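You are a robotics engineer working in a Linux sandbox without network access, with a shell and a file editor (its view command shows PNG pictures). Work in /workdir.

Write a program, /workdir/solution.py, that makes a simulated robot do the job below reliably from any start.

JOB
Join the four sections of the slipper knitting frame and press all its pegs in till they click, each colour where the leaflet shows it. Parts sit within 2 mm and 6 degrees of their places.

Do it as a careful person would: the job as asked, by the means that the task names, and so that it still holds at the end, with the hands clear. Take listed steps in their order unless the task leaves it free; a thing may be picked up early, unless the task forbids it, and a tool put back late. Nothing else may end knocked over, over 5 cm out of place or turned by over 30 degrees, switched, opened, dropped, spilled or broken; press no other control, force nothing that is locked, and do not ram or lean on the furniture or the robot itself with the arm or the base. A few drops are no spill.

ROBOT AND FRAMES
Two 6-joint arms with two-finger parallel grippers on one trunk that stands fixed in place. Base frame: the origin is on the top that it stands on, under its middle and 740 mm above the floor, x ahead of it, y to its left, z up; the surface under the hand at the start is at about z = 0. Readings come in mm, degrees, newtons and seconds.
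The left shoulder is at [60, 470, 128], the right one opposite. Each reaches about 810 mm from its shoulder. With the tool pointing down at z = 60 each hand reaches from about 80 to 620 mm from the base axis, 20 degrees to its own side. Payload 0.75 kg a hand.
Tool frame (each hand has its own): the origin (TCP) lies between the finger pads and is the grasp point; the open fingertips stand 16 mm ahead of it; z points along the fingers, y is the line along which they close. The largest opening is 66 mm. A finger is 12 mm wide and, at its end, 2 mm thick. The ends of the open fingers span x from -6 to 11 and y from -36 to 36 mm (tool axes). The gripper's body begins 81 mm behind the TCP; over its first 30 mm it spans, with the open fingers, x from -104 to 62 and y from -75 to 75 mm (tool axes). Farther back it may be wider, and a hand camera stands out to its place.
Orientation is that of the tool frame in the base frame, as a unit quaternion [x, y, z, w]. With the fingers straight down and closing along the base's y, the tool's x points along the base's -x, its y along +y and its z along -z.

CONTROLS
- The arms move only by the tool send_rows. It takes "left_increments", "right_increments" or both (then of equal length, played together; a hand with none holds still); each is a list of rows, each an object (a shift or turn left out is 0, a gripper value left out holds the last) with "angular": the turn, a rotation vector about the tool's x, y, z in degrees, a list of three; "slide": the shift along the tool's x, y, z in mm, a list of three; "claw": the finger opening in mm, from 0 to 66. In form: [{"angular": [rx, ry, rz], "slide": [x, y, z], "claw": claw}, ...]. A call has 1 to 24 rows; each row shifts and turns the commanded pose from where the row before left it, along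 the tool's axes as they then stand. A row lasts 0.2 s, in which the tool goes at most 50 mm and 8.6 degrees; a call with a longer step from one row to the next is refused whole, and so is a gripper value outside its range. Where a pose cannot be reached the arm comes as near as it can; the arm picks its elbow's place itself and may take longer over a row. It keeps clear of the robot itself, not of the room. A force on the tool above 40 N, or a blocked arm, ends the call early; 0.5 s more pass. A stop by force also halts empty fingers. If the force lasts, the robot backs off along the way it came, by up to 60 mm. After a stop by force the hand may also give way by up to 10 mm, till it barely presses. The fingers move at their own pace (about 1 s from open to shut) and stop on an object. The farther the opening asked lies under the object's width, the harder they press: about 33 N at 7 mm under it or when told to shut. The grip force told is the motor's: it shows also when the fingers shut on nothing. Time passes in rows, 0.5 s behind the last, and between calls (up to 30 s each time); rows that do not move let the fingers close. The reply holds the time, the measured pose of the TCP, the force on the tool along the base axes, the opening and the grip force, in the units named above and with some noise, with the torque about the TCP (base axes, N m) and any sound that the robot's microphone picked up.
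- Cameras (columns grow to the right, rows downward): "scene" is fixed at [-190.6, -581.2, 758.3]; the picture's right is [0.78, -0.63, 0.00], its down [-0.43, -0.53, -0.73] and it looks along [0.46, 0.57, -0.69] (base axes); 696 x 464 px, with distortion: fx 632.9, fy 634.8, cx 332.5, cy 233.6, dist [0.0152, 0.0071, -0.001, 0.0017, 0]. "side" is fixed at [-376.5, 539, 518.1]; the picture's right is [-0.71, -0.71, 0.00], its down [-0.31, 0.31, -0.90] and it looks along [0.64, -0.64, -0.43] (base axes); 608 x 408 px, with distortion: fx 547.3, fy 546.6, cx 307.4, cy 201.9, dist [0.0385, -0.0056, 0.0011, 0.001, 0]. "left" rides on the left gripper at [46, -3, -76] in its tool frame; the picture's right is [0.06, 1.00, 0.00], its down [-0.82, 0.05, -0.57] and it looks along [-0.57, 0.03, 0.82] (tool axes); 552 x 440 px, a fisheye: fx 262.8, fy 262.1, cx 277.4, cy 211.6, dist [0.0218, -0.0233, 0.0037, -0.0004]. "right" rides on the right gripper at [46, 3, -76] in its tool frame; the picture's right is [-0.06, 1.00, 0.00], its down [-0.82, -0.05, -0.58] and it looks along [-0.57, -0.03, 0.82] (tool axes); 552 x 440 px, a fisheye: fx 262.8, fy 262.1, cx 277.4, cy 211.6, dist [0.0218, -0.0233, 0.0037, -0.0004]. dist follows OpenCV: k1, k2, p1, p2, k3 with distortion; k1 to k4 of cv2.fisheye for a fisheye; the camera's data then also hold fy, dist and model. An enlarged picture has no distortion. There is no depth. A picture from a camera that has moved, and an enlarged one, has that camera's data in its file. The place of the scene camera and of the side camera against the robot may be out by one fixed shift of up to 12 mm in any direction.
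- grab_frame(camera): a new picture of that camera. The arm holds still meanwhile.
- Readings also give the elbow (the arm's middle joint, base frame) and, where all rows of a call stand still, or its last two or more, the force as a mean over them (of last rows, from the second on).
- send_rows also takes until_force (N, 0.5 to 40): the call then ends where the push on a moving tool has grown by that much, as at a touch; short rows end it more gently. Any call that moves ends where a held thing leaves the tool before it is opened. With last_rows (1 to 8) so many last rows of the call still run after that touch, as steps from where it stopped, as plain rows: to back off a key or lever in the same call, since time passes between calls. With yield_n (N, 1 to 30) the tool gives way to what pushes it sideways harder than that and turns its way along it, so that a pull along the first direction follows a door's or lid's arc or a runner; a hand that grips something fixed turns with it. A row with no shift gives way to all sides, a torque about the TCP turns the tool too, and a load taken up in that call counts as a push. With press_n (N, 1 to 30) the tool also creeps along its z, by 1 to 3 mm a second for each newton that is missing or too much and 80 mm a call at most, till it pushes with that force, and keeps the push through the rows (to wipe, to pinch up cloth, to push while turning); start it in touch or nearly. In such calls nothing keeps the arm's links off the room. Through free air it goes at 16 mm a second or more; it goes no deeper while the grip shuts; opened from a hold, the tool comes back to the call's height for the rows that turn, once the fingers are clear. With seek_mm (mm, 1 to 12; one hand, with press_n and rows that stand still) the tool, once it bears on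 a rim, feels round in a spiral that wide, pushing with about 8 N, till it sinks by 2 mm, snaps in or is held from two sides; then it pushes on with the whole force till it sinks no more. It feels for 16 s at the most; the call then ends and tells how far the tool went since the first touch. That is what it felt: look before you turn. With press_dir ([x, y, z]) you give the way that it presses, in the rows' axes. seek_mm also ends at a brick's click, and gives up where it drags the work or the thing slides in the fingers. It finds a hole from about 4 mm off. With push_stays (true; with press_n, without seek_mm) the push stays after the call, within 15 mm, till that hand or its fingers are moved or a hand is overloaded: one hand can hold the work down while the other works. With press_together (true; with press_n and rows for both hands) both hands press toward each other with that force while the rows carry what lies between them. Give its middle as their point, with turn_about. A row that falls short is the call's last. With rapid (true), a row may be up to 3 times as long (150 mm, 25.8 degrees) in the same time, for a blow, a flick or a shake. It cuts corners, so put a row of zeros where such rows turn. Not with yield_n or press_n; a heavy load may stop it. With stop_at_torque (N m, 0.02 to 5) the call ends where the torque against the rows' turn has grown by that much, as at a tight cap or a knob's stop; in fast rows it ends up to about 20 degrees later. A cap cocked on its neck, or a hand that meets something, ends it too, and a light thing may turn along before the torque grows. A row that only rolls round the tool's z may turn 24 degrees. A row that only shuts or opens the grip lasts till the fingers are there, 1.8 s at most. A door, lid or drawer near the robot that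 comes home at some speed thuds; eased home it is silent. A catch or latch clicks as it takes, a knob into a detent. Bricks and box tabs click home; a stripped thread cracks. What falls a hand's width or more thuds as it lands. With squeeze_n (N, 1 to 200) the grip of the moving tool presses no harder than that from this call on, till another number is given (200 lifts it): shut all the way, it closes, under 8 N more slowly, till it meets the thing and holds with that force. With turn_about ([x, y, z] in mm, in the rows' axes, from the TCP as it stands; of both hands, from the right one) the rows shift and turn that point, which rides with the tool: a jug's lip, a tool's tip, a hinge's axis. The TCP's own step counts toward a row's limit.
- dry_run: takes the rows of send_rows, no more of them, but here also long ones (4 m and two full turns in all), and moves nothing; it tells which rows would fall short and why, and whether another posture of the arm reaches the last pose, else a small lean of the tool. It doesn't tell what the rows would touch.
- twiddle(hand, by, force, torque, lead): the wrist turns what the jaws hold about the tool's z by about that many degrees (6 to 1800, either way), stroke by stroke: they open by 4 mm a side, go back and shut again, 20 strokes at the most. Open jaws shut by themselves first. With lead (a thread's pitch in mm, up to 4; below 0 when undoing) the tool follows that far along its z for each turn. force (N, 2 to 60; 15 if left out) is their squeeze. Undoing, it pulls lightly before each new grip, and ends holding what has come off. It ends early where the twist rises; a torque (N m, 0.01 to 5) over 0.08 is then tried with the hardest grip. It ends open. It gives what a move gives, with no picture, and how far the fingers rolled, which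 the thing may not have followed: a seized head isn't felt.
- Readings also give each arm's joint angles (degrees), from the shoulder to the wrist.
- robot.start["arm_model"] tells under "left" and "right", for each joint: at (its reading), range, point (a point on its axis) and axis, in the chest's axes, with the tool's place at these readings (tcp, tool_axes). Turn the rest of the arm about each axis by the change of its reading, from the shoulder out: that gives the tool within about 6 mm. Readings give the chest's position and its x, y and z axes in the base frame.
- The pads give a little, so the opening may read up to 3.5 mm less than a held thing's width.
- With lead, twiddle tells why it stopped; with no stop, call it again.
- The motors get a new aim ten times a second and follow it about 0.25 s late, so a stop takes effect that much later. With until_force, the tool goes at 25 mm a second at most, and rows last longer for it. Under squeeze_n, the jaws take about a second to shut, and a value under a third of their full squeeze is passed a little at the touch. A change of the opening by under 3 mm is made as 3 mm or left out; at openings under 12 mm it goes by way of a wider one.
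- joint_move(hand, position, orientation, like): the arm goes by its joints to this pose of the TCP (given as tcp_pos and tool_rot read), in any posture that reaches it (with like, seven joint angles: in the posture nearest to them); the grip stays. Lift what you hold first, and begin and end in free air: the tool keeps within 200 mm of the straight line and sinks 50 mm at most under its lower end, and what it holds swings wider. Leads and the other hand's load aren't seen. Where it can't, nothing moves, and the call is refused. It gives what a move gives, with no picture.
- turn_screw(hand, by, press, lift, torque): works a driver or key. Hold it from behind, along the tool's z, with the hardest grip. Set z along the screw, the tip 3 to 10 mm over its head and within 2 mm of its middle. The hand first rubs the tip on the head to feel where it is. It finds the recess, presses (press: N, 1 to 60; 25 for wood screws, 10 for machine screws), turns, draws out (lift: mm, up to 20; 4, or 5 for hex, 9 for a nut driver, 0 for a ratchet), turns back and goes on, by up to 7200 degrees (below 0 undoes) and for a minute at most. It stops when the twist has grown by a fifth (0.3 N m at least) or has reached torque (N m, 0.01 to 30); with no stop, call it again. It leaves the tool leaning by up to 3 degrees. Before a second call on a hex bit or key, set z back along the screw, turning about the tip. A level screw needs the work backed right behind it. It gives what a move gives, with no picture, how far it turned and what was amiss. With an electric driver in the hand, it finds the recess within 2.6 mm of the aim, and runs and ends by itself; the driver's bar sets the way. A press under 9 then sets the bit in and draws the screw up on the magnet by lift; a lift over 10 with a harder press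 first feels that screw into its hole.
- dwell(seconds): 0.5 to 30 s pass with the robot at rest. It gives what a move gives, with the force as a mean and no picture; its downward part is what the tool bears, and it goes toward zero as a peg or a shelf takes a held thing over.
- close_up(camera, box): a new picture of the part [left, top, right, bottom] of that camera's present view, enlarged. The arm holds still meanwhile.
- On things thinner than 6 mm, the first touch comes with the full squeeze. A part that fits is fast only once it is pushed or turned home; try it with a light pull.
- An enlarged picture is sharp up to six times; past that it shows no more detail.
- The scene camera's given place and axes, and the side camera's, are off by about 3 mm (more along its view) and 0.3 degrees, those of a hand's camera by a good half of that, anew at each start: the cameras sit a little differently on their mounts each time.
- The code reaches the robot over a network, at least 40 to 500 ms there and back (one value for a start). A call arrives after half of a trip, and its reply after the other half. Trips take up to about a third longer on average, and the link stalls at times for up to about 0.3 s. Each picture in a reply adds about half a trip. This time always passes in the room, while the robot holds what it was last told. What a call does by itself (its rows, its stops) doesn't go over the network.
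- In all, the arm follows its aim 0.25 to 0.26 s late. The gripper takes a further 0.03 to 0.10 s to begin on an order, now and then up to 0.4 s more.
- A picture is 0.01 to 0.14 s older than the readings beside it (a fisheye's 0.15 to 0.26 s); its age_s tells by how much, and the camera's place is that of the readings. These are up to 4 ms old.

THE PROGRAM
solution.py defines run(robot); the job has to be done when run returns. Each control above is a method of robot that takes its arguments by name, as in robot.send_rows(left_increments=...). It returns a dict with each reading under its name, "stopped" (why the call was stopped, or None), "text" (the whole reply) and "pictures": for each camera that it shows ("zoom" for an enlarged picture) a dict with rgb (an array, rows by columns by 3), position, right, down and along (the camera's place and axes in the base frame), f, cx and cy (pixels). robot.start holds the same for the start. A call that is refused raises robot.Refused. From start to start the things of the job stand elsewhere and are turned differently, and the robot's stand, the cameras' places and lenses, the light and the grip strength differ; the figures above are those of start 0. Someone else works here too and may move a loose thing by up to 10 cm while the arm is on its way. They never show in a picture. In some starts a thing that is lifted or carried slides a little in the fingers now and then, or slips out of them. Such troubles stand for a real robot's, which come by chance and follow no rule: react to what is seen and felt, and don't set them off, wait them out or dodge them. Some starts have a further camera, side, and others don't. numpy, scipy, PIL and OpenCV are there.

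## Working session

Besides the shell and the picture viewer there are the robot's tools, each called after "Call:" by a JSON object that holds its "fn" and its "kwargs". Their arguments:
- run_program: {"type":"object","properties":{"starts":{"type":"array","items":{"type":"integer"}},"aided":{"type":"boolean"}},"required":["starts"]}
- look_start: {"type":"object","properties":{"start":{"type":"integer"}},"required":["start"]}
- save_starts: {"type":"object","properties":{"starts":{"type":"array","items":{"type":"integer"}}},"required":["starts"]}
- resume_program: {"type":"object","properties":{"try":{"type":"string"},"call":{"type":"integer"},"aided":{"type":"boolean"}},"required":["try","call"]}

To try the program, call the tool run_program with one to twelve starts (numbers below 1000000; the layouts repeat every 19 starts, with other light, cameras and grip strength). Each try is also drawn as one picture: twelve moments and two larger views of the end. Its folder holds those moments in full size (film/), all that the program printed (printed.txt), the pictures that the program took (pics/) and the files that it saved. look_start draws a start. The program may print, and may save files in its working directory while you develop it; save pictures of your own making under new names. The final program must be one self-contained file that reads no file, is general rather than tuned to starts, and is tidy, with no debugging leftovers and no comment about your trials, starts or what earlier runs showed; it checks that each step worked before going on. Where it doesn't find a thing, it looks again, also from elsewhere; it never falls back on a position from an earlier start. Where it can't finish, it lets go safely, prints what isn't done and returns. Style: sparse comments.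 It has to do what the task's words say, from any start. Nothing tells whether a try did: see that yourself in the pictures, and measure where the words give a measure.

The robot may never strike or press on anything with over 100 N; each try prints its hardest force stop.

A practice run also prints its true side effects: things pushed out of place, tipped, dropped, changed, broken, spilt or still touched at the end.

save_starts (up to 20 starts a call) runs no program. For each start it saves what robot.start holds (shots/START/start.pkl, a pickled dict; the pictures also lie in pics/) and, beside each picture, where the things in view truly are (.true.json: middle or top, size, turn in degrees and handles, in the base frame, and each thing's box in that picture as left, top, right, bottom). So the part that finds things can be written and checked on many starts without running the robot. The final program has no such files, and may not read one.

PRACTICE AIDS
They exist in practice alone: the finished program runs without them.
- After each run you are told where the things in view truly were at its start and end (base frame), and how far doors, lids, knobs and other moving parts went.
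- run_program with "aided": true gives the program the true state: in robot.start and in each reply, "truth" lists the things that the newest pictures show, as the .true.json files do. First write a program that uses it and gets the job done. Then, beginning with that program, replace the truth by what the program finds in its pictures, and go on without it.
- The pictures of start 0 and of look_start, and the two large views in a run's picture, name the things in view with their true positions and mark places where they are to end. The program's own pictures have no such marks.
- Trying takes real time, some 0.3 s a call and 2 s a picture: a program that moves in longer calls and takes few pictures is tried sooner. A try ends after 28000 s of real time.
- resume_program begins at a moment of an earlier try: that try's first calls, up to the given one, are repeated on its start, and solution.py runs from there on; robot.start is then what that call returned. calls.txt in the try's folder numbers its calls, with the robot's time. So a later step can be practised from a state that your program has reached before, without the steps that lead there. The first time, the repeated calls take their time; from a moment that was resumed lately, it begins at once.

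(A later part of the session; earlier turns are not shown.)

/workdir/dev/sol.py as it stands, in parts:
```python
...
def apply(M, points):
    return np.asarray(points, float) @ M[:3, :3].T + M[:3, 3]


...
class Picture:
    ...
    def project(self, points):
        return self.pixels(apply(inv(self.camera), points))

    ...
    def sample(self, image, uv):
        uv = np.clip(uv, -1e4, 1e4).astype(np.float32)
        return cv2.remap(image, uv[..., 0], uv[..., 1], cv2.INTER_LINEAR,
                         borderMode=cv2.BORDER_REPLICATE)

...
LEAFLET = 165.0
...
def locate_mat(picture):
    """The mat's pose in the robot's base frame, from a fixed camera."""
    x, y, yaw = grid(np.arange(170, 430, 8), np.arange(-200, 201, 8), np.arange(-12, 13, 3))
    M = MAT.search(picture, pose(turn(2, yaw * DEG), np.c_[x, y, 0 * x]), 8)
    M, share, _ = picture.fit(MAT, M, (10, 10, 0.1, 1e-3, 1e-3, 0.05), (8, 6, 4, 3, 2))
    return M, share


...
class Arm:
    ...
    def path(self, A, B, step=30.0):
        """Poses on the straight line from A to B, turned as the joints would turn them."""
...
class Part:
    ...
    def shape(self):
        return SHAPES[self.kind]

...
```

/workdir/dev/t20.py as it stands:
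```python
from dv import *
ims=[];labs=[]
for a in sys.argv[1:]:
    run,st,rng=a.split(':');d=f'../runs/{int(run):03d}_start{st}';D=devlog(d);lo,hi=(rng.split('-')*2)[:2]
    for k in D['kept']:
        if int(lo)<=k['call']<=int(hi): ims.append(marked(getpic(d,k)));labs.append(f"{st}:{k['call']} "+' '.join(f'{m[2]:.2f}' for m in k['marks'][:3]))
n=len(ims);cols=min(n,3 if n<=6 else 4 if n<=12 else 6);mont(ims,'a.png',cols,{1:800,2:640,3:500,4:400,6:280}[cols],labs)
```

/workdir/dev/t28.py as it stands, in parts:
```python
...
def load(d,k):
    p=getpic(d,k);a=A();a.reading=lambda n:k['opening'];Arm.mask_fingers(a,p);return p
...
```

```bash
cd /workdir && sed -n 290,560p src/h_build.py
```

```text
        M = shift(z=12) @ goal() @ inv(part.held)
        body = np.vstack([finger_points(part.grasp.width), apply(part.held, part.shape.solid)])
        lift = max(0, 14 - self.relief().room(apply(M, body), 12))
        self.travel(arm, shift(z=lift) @ M)
        self.measure(apply(goal(), key), near)
        for attempt in range(6):
            self.hover(goal(), key, 4.5)
            self.measure(apply(goal(), key), near)
            dither = shift(*arc(0.5 * (attempt > 1), 0, 270, 4)[attempt % 4])
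            self.line_up(dither @ goal(), key, within)
            point = apply(part.held, key)
            arm.sink(point, apply(arm.pose(), point)[2] - apply(goal(), key)[2] + depth)
            if self.ease_in(goal, key, near):
                return
            arm.follow([shift(z=z) @ arm.pose() for z in (0, 4, 7)], rest=0)
        raise Setback(f'the {part.kind} part would not go in')

    # ------------------------------------------------------------ sections

    def seat(self, k):
        """Where section k goes, given how those before it really lie."""
        lugged = levelled(self.sections[0].pose)
        if k == 3:
            a, b = (apply(straight.pose, [-HALF_STRAIGHT - 0.45, 0, 0]) for straight in self.sections[1:3])
            return planar(*((a + b) / 2)[:2], lugged[2, 3], heading(a - b) + 90)
        swing = offset(lugged @ SEATS[1][1], self.sections[1].pose)[5] if k == 2 else 0
        pivot = shift(x=HALF_STRAIGHT - 3.5)
        return lugged @ SEATS[k][1] @ pivot @ planar(0, 0, 0, np.clip(swing / DEG, -1, 1)) @ inv(pivot)

    def well_placed(self, lugged):
        """Whether the frame that starts with this end will lie flat on the mat."""
        points = apply(lugged.pose, at_height(along_polygon(box(*FRAME_HALF - 6), 5)[0], 0) + FRAME_MIDDLE)
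        return (BARE.under(points) == MAT_TOP).all() and lugged.middle[2] < MAT_TOP + THICK / 2 + 4

    def lay_first(self):
        self.choose_site()
        self.clear_site(18, but='lugged')
        self.fetch('lugged', self.site[None])
        part = self.load
        self.put(self.site)
        part.fitted = True
        self.sections.append(part)
        self.move_frame([], np.eye(4))

    def fetch_straight(self, seat):
        """Takes a straight either way round, but so that the camera will be over the lugged end."""
        goal = self.fetch('straight', seat @ pose(turn(2, np.array([0, np.pi])), np.zeros(3)),
                          lambda tools: np.where(tools[:, :3, 0] @ seat[:3, 0] > 0, 0, np.inf))
        part, flip = self.load, inv(seat) @ goal
        part.held, part.grasp.local = part.held @ flip, flip @ part.grasp.local

    def join(self, k):
        kind, arm = SEATS[k][0], self.main
        self.clear_site(10)
        if kind == 'straight':
            self.fetch_straight(self.seat(k))
        else:
            self.fetch(kind, self.seat(k)[None])
        part, key = self.load, np.array([HALF_STRAIGHT - 3.5 if kind == 'straight' else -3.5, 0, 0])
        self.enter(lambda: self.seat(k), key, THICK, 4.5, self.sections[1:] if k == 3 else (), 0.45)
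        arm.move(self.seat(k) @ inv(part.held), step=3)
        for newtons in (7, 7, 7):
            arm.lean_on(apply(part.held, key), newtons)
            self.measure(apply(self.seat(k), key), ())
            proud = (apply(part.pose, key) - apply(self.seat(k), key))[2]
            log('  seated', offset(self.seat(k), part.pose) / [1, 1, 1, DEG, DEG, DEG], arm.reading('contact_force'))
            if proud < 2:
                break
        else:
            raise Setback(f'the {kind} section has stuck in its joint')
        arm.follow([arm.pose()])
        seen = part.pose
        self.let_go(26 * UP)
        part.pose, part.fitted = levelled(shift(z=self.seat(k)[2, 3] - seen[2, 3]) @ seen), True
        self.sections.append(part)

    def loosen(self, k):
        """Counts the sections from k on as loose again, unless they have pegs in them."""
        if all(hole[0] < k for hole in self.pegs):
            for part in self.sections[k:]:
                part.fitted = False
            del self.sections[k:]
            self.look(apply(self.site, FRAME_MIDDLE))

    def check_joints(self):
        """Looks over the sections and what lies near them."""
        try:
            picture = self.overlook()
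        except Setback:
            self.loosen(0)
            raise
        log('  joined', [offset(self.sections[0].pose @ SEATS[n][1], s.pose) / [1, 1, 1, DEG, DEG, DEG] for n, s in enumerate(self.sections)][1:])
        for k, section in enumerate(self.sections):
            error = offset(self.sections[0].pose @ SEATS[k][1], section.pose)
            colour = colour_share(picture.behind(self.pegs.values()), section.kind, section.pose)
            if (min(section.share, colour) < 0.5 or np.linalg.norm(error[:3]) > 4 or abs(error[5]) > 5 * DEG
                    or (len(self.sections) == 1 and not self.well_placed(section))):
                log('  out of seat', section.share, colour)
                self.loosen(k)
                raise Setback(f'the {section.kind} section is not in its seat')
        self.note(picture, apply(self.site, FRAME_MIDDLE))

    def add_section(self, k):
        while len(self.sections) <= k:
            if self.sections:
                self.join(len(self.sections))
            else:
                self.lay_first()
        self.check_joints()

    # ------------------------------------------------------------ pegs

    def stand_peg(self, hole):
        arm = self.main
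        self.clear_site(4)
        self.fetch(PEGS[hole])
        part, relief, clicks = self.load, self.relief(), arm.clicks
        spins = pose(turn(2, np.arange(0, 360, 10) * DEG), np.zeros(3))
        poses = shift(z=5) @ levelled(self.home(hole)) @ spins @ inv(part.held)
        inward = unit((apply(self.site, FRAME_MIDDLE) - self.home(hole)[:3, 3])[:2])
        costs = reach_costs(arm, relief, poses) - 2.5 * unit(poses[:, :2, 2]) @ inward
        costs += [sum(crowding(relief, M, opening) for opening in (9, 17, 25)) for M in poses]
        costs += 0.01 * np.abs(arm.joints_for(poses) - arm.joints()).max(1) / DEG
        log('  spin', costs.argmin() * 10, costs.min().round(1))
        if costs.min() == np.inf:
            raise Setback('the hole cannot be reached with this hold')
        spin = spins[costs.argmin()]
        try:
            self.enter(lambda: levelled(self.home(hole)) @ spin, np.zeros(3), STEM, 5.5,
                       [self.sections[hole[0]]], 0.6)
        except Setback:
            # Drawing a peg out of its hole would lift the section, so it is left there.
            x, y, z = offset(self.home(hole), arm.pose() @ part.held)[:3]
            if np.hypot(x, y) > 4 or z > STEM + (8 if arm.reading('opening') < 3 else -1.6):
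                raise
            log('  left in the hole', x, y, z)
        arm.follow([arm.pose()])
        self.let_go(14 * UP - 22 * arm.pose()[:3, 2], 11)
        part.pose, part.fitted, part.clicked = shift(z=STANDS_PROUD) @ self.home(hole), True, arm.clicks > clicks
        self.pegs[hole] = part

    def press_pose(self, point):
        R = pointing(*grid(np.arange(-180, 180, 15), [0]))
        poses = pose(R, point - R @ FINGERTIP)
        costs = reach_costs(self.main, self.relief(), poses)
        costs += 0.02 * np.abs(self.main.joints_for(poses) - self.main.joints()).max(1) / DEG
        inward = unit((apply(self.site, FRAME_MIDDLE) - point)[:2])
        return poses[(costs - 1.5 * poses[:, :2, 0] @ inward).argmin()]

    def inspect_peg(self, hole):
        """Looks at a peg from straight above it, and gives its height over its seat."""
        arm, peg = self.main, self.pegs[hole]
        for like in (None, (heading(self.site[:, 0]), 25), (heading(self.site[:, 1]), -20)):
            if like is None:
                self.travel(arm, shift(z=25) @ self.press_pose(apply(peg.pose, peg.shape.length * UP)), claw=44)
                picture = arm.picture(np.vstack([around(peg.solid(), 8), square(self.home(hole)[:3, 3], 42)]))
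                if not self.see_frame(picture, [self.sections[hole[0]]]):
                    raise Setback('the frame is not where it had been')
            proud = self.see_peg(self.overlook(like) if like else picture, hole)
            if proud is not None:
                return proud
        self.parts.remove(self.pegs.pop(hole))
        self.seek(peg.kind, peg.middle)
        raise Setback('the peg does not stand in its hole')

    def press(self, head, axis):
        """Pushes down on a peg's head with the shut fingertips, ever harder, till a click is heard."""
        arm, clicks = self.main, self.main.clicks
        M = self.press_pose(head)
        if np.linalg.norm(offset(arm.pose(), shift(z=25) @ M) * [1, 1, 1, 40, 40, 40]) > 20:
            self.travel(arm, shift(z=25) @ M)
        arm.move(shift(z=4) @ M, claw=0)
        arm.settle(shift(z=4) @ M, 1.3, 3)
        try:
            arm.sink(FINGERTIP, arm.pose()[2, 3] - M[2, 3] + 1)
            for newtons in (10, 7, 6, 6, 5, 4, 4, 4):
                if arm.clicks == clicks:
                    arm.lean_on(FINGERTIP, newtons, 0.6 * (axis - apply(arm.pose(), FINGERTIP))[:2])
                    log('  push', apply(arm.pose(), FINGERTIP) - np.r_[axis[:2], head[2]], arm.reading('contact_force'), arm.reply.get('heard'))
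        except Stopped as stop:
            log('  stopped', stop)
        arm.follow([shift(z=dz) @ arm.pose() for dz in (0, 8, 16, 28)], rest=1)
        return arm.clicks > clicks

    def fit_peg(self, hole):
        if len(self.sections) < 4:
            self.add_section(3)
        if hole not in self.pegs:
            self.stand_peg(hole)
        peg = self.pegs[hole]
        proud = self.inspect_peg(hole)
        if proud > SEEMS_HOME or not peg.clicked:
            head = apply(peg.pose, peg.shape.length * UP)
            upright = apply(self.home(hole), (peg.shape.length + min(proud, STANDS_PROUD)) * UP)
            peg.clicked |= self.press(upright + (head - upright) * [0.5, 0.5, 0], upright)
            if not peg.clicked and (proud > SEEMS_HOME or self.inspect_peg(hole) > SEEMS_HOME):
                raise Setback('the peg did not click')
        peg.pose, peg.clicked = self.home(hole), True

    def check_pegs(self):
        """Looks the pegs over from two sides, and sees to those that are not plainly home."""
        doubtful = list(self.pegs)
        for turned, tilt in [(90, 30), (-90, 30), (90, -20), (-90, -20)]:
            if doubtful:
                picture = self.overlook((heading(self.site[:, 0]) + turned, tilt))
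                heights = {hole: self.see_peg(picture, hole) for hole in doubtful}
                doubtful = [hole for hole, proud in heights.items() if proud is None or proud > SEEMS_HOME]
        for hole in doubtful:
            self.fit_peg(hole)

    # ------------------------------------------------------------ the whole job

    def attempt(self, step, *args):
        """Tries a step several times; says whether it was done."""
        for attempt in range(10):
            try:
                if attempt:
                    self.free_hands()
                    if self.sections:
                        self.check_joints()
                log('STEP', step.__name__, args)
                step(*args)
                checkpoint(self)
                return True
            except (Setback, self.robot.Refused) as trouble:
                setback(trouble)
        return False

    def build(self):
        for arm in self.arms:
            if len(arm.sightings) < 8:
                self.attempt(self.survey, arm)
        log({kind: self.missing(kind) for kind in KIT})
        if self.site is None:
            self.attempt(self.search_until, lambda: not any(map(self.missing, KIT)))
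        if all(self.attempt(self.add_section, k) for k in range(len(self.sections), 4)):
            # Within a step the far holes come first, so that the hand need not reach over pegs.
            for hole in [hole for step in PEG_STEPS for hole in sorted(step, key=lambda h: -self.home(h)[0, 3])]:
                if hole not in self.pegs or not self.pegs[hole].clicked:
                    self.attempt(self.fit_peg, hole)
            self.attempt(self.check_pegs)

    def stand_clear(self):
        if self.load or min(arm.pose()[2, 3] for arm in self.arms) < 90:
            self.free_hands()
        for arm in self.arms:
            self.park(arm)

    def undone(self):
        names = ['lugged end', 'first straight', 'second straight', 'plain end']
        return ([f'the {name} is not joined' for name in names[len(self.sections):]]
                + [f'the {colour} peg is not home in hole {n + 1} of the {names[k]}'
                   for (k, n), colour in PEGS.items() if (k, n) not in self.pegs or not self.pegs[k, n].clicked])


def run(robot):
    job = Builder(robot)
    job.build()
    job.attempt(job.stand_clear)
    print('Not done: ' + '; '.join(job.undone()) if job.undone() else 'The frame is joined and all pegs are home.')
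```

View /workdir/runs/020_start24/film.png

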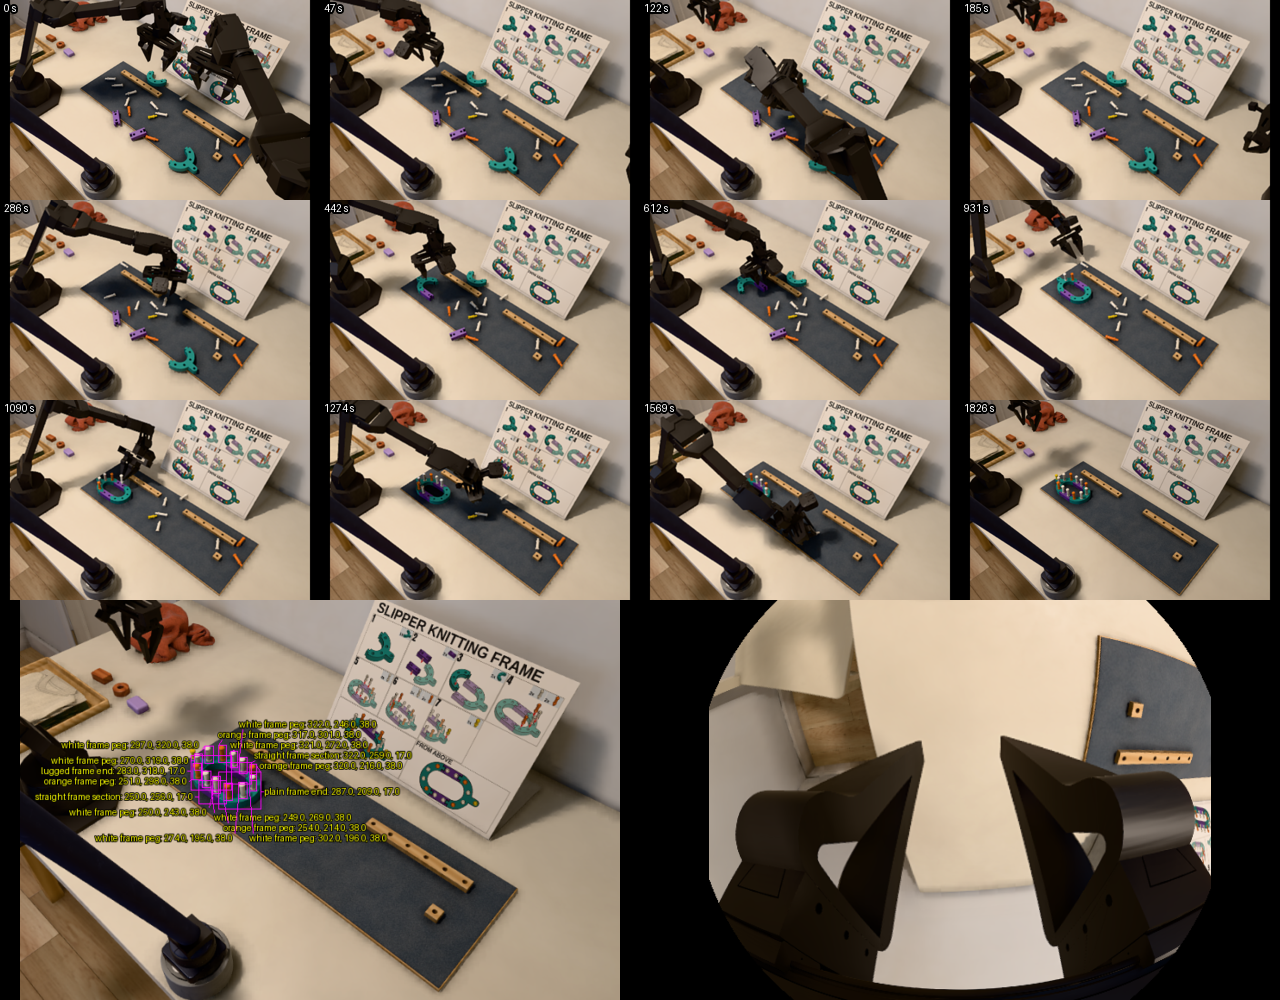

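```bash
cd /workdir && ls runs/020_start24 runs/020_start24/film | head -40; ls shots | head -30; cat t20.py; tail -12 runs/020_start24/log.txt; pkill -f mem.log; cat build.sh
```

```text
runs/020_start24:
calls.txt
ck_0048.pkl
ck_0097.pkl
ck_0204.pkl
ck_0240.pkl
ck_0422.pkl
ck_0446.pkl
ck_0481.pkl
ck_0515.pkl
ck_0556.pkl
ck_0606.pkl
ck_0663.pkl
ck_0697.pkl
ck_0734.pkl
ck_0775.pkl
ck_0832.pkl
ck_0888.pkl
ck_0949.pkl
ck_1013.pkl
ck_1048.pkl
ck_1055.pkl
ck_1056.pkl
dev.pkl
film
film.png
log.txt
pics
printed.txt
solution.py

runs/020_start24/film:
00_0s.png
01_47s.png
02_122s.png
03_185s.png
04_286s.png
05_442s.png
06_612s.png
07_931s.png
0
1
10
11
12
13
14
15
16
17
18
19
2
20
21
22
23
3
35
4
5
6
7
8
9
[1052 1806]   peg (3, 0) 0.82 [ 0.06  0.11  0.48  1.11 -0.61  0.  ]
[1052 1806]   peg (0, 4) 0.48 [ 0.02  0.01  0.   -1.66  1.1  -0.  ]
[1055 1822]   frame 0.83 [ 1.48 -0.39 -1.75  0.16 -0.03  0.02]
[1055 1822]      lugged 0.83 [ 0.12  0.   -0.01 -0.   -0.   -0.02]
[1055 1822]      straight 0.87 [-0.06  0.2  -0.    0.   -0.    0.24]
[1055 1822]      straight 0.92 [-0.05  0.17 -0.    0.   -0.   -0.04]
[1055 1822]      plain 0.81 [ 0.08  0.   -0.01  0.01  0.    0.48]
[1055 1822]   peg (0, 4) 0.85 [ 0.13 -0.2   1.27 -2.16 -0.33  0.  ]
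[1055 1822] == checkpoint 
[1055 1822] STEP stand_clear ()
[1056 1826] == checkpoint 
[1056 1826] DONE []
#!/bin/bash
cd /workdir; cat src/*.py dev/hooks.py > dev/sol.py; python -c "import sys; sys.path.insert(0,'dev'); import sol"cat: t20.py: No such file or directory
```

```bash
cd /workdir && cat dev/t20.py; ls runs/020_start24/pics | tail -5; python - <<'E'
import glob,cv2,numpy as np
ims=[]
for s in (19,20,21,24,26,27,29,30):
    fs=sorted(glob.glob(f'runs/020_start{s}/pics/*zoom*.png'))
    im=cv2.imread(fs[-1]); im=cv2.resize(im,(400,400)); cv2.putText(im,str(s),(5,25),0,0.9,(0,255,255),2); ims.append(im)
cv2.imwrite('v/a.png',np.vstack([np.hstack(ims[:4]),np.hstack(ims[4:])]))
E
```

```text
from dv import *
ims=[];labs=[]
for a in sys.argv[1:]:
    run,st,rng=a.split(':');d=f'../runs/{int(run):03d}_start{st}';D=devlog(d);lo,hi=(rng.split('-')*2)[:2]
    for k in D['kept']:
        if int(lo)<=k['call']<=int(hi): ims.append(marked(getpic(d,k)));labs.append(f"{st}:{k['call']} "+' '.join(f'{m[2]:.2f}' for m in k['marks'][:3]))
n=len(ims);cols=min(n,3 if n<=6 else 4 if n<=12 else 6);mont(ims,'a.png',cols,{1:800,2:640,3:500,4:400,6:280}[cols],labs)
992_zoom.png
994_zoom.json
994_zoom.png
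999_zoom.json
999_zoom.png
```

View /workdir/v/a.png

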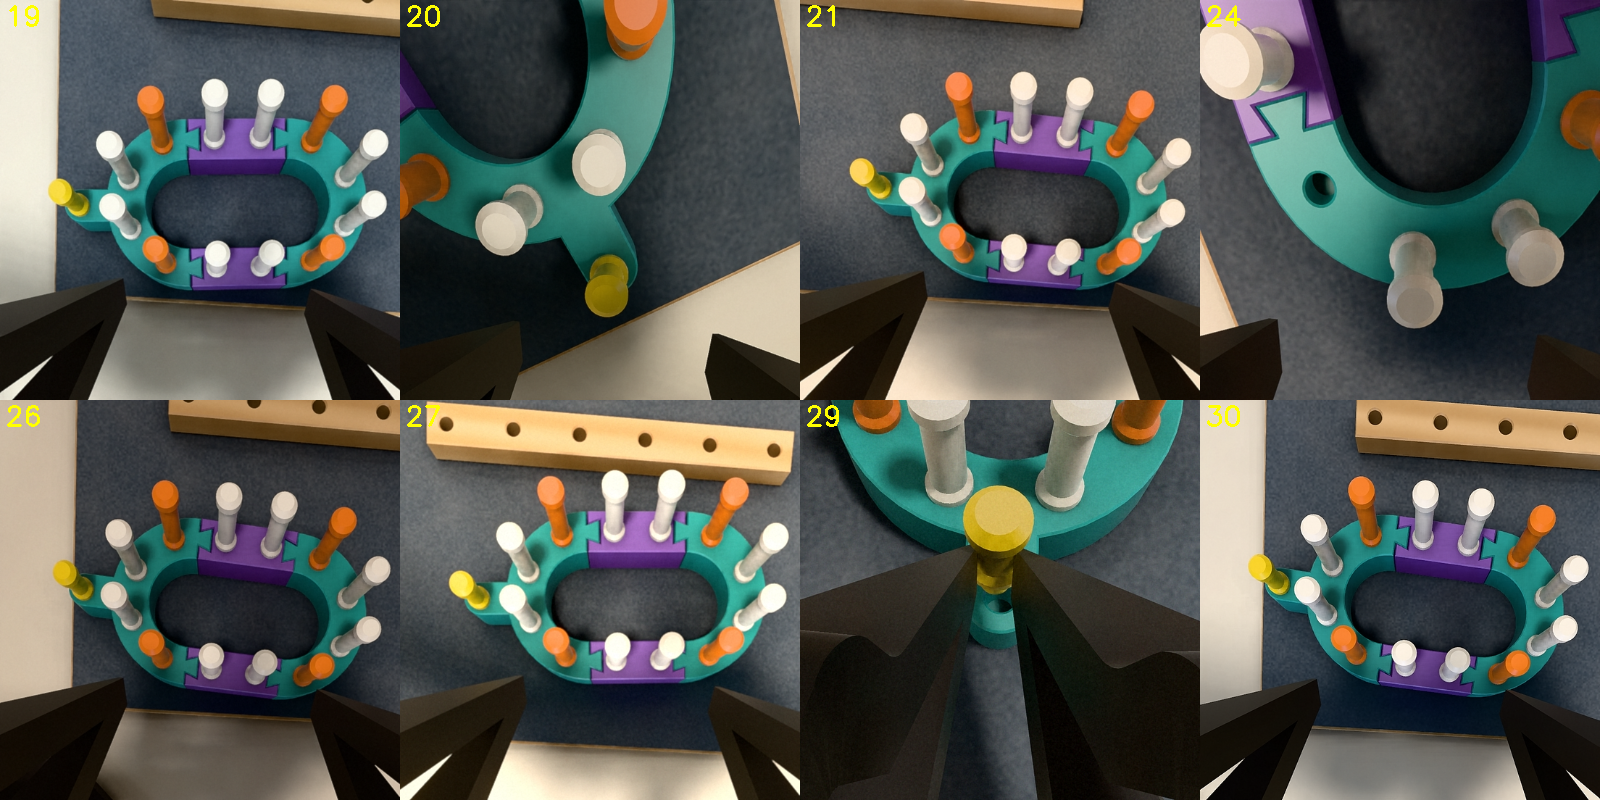

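```bash
cd /workdir && cat > dev/ends.py <<'E'
import glob,cv2,numpy as np,sys,os
ims=[]
for d in sorted(glob.glob(f'/workdir/runs/{int(sys.argv[1]):03d}_start*'),key=lambda d:int(d.split('start')[1])):
    fs=sorted(glob.glob(d+'/pics/*zoom*.png'),key=lambda f:int(os.path.basename(f).split('_')[0]))
    im=cv2.resize(cv2.imread(fs[-1]),(400,400),interpolation=cv2.INTER_AREA); cv2.putText(im,d.split('start')[1],(5,25),0,0.9,(0,255,255),2); ims.append(im)
while len(ims)%4: ims.append(ims[0]*0)
cv2.imwrite('/workdir/v/a.png',np.vstack([np.hstack(ims[k:k+4]) for k in range(0,len(ims),4)]))
E
python dev/ends.py 20; ls shots/0 shots/0/pics; python - <<'E'
import json
t=json.load(open('/workdir/shots/0/pics/000_scene.true.json')) if __import__('os').path.exists('/workdir/shots/0/pics/000_scene.true.json') else None
print(str(t)[:1500])
E
```

```text
shots/0:
pics
start.pkl

shots/0/pics:
000_left.json
000_left.png
000_left.true.json
000_right.json
000_right.png
000_right.true.json
000_scene.json
000_scene.png
000_scene.true.json
000_side.json
000_side.png
000_side.true.json
{'time_s': 0.0, 'things': [{'name': 'lugged frame end', 'centre': [157.0, -76.0, 17.0], 'size': [78.0, 94.0, 18.0], 'yaw': 80.0, 'tilt': 9, 'foot_top_z': [0.0, 34.0], 'box': [287, 292, 348, 349]}, {'name': 'plain frame end', 'centre': [153.0, 195.0, 16.0], 'size': [54.0, 94.0, 18.0], 'yaw': 105.0, 'tilt': 10, 'foot_top_z': [-2.0, 34.0], 'box': [194, 202, 242, 246]}, {'name': 'straight frame section', 'centre': [192.0, -271.0, 17.0], 'size': [56.0, 22.0, 18.0], 'yaw': -38.0, 'tilt': 0, 'foot_top_z': [8.0, 26.0], 'box': [395, 377, 439, 399]}, {'name': 'straight frame section', 'centre': [219.0, 68.0, 17.0], 'size': [56.0, 22.0, 18.0], 'yaw': -124.0, 'tilt': 0, 'foot_top_z': [8.0, 26.0], 'box': [279, 228, 294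, 259]}, {'name': 'orange frame peg', 'centre': [268.0, -109.0, 14.0], 'size': [12.0, 12.0, 45.0], 'yaw': -90.0, 'tilt': 90, 'foot_top_z': [6.0, 21.0], 'box': [367, 283, 391, 301]}, {'name': 'white frame peg', 'centre': [380.0, 131.0, 14.0], 'size': [12.0, 12.0, 45.0], 'yaw': 126.0, 'tilt': 90, 'foot_top_z': [6.0, 21.0], 'box': [332, 179, 342, 198]}, {'name': 'white frame peg', 'centre': [246.0, -16.0, 14.0], 'size': [12.0, 12.0, 45.0], 'yaw': -147.0, 'tilt': 90, 'foot_top_z': [6.0, 21.0], 'box': [317, 259, 344, 271]}, {'name': 'orange frame peg', 'centre': [298.0, -285.0, 14.0], 'size': [12.0, 12.0, 45.0], 'yaw': -93.0, 'tilt': 90, 'foot_top_z': [6.0, 21.0]}, {'name': 'white frame peg', 'centre': [315.0, 217.0, 14.0], 'size': [12.0, 12.0, 45.0], 'yaw': -162.0, 'tilt': 90, '
```

View /workdir/v/a.png

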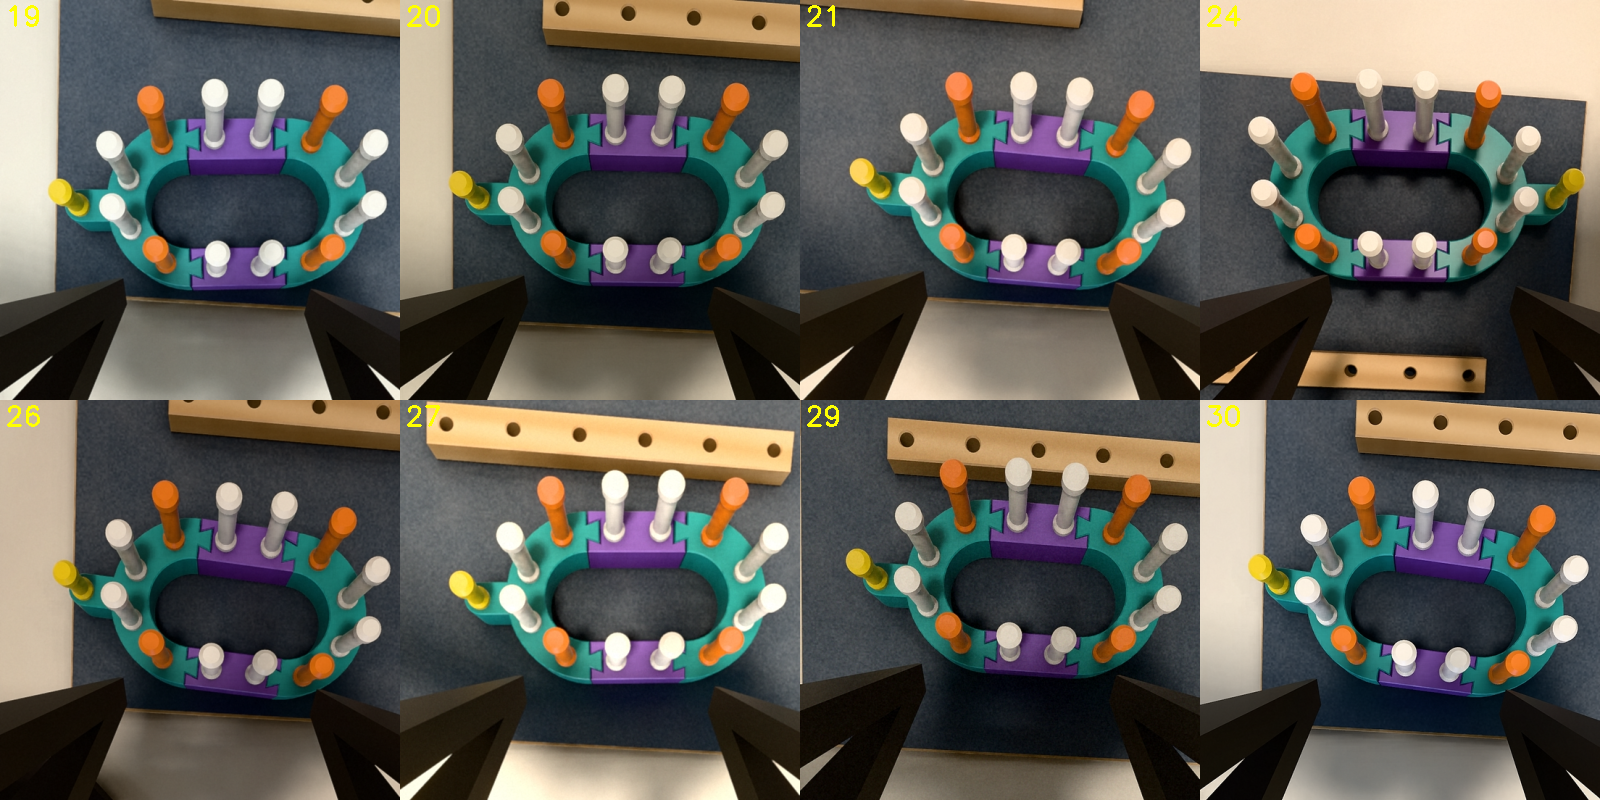

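```bash
cd /workdir/dev && cat > t40.py <<'E'
from sol import *
import pickle,glob
ims=[]
for s in list(range(24)):
    st=pickle.load(open(f'/workdir/shots/{s}/start.pkl','rb'))
    p=Picture(st['pictures']['scene']); M,sh=locate_mat(p)
    v,u=np.mgrid[0:200,0:260]
    z=130-v*0.65; y=10-u*0.9
    P=np.stack([LEAFLET+12+0.47*z,y,z],-1)
    im=p.sample(p.rgb,p.project(apply(M,P)))[...,::-1].copy(); cv2.putText(im,str(s),(5,25),0,0.8,(0,0,255),2); ims.append(im)
cv2.imwrite('/workdir/v/a.png',np.vstack([np.hstack(ims[k:k+6]) for k in range(0,24,6)]))
E
python t40.py
```

```text
(no output)
```

View /workdir/v/a.png

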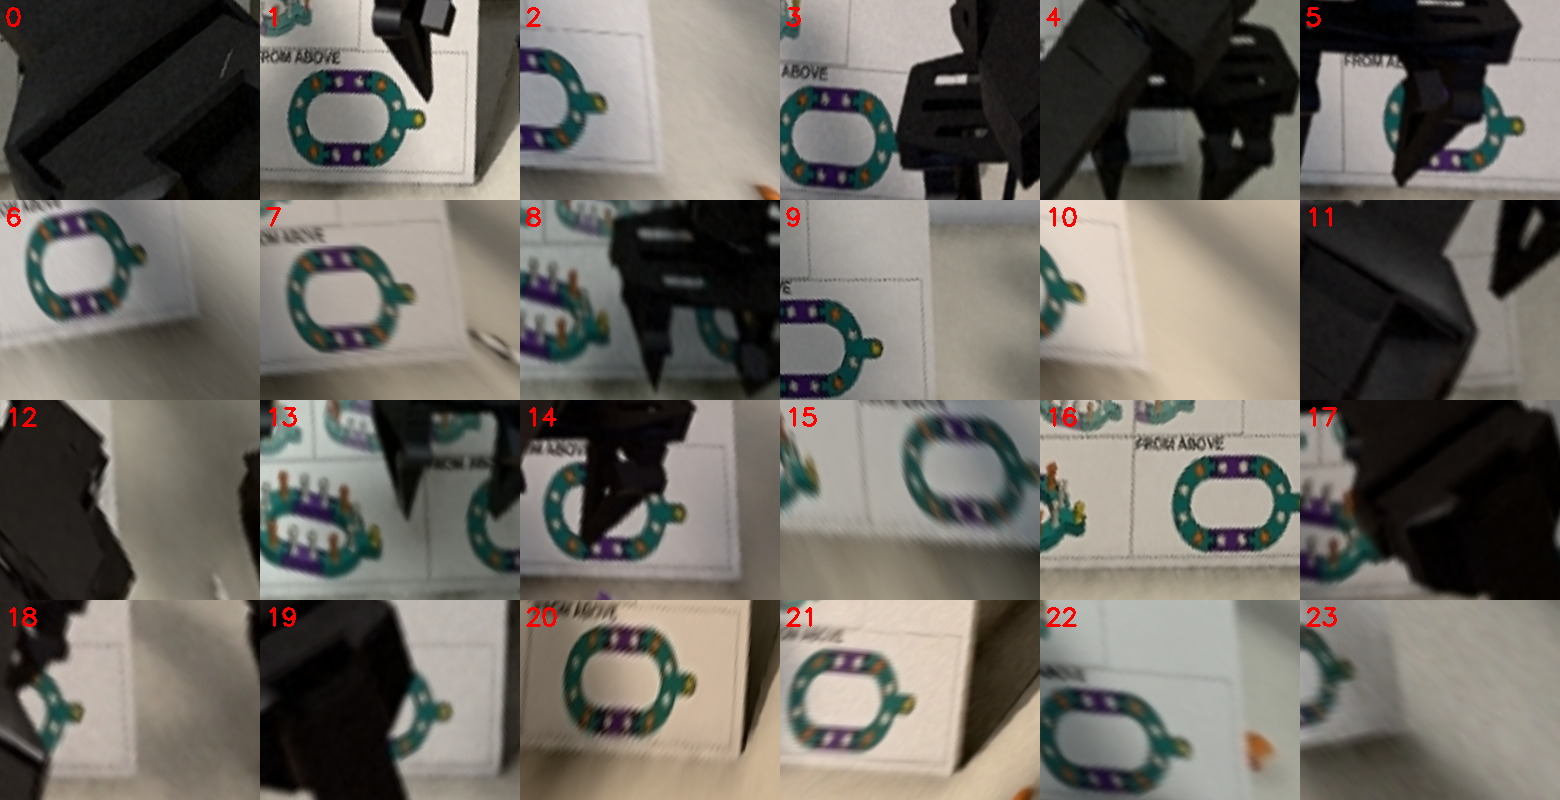

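```bash
cd /workdir/dev && cat > t41.py <<'E'
from sol import *
import pickle,glob
ims=[]
for L in (0,4,8,10,11,12,13,17,18):
    ds=[d for d in sorted(glob.glob('/workdir/runs/0*_start*')) if int(d.split('start')[1])%19==L and glob.glob(d+'/film/11*')]
    d=ds[-1]; im=cv2.imread(glob.glob(d+'/film/11*')[0]); im=cv2.resize(im,(620,int(620*im.shape[0]/im.shape[1])))
    c=np.zeros((440,620,3),np.uint8); c[:min(440,im.shape[0])]=im[:440]; cv2.putText(c,d[-11:],(5,25),0,0.8,(0,0,255),2); ims.append(c)
cv2.imwrite('/workdir/v/a.png',np.vstack([np.hstack(ims[k:k+3]) for k in range(0,9,3)]))
E
python t41.py
```

```text
(no output)
```

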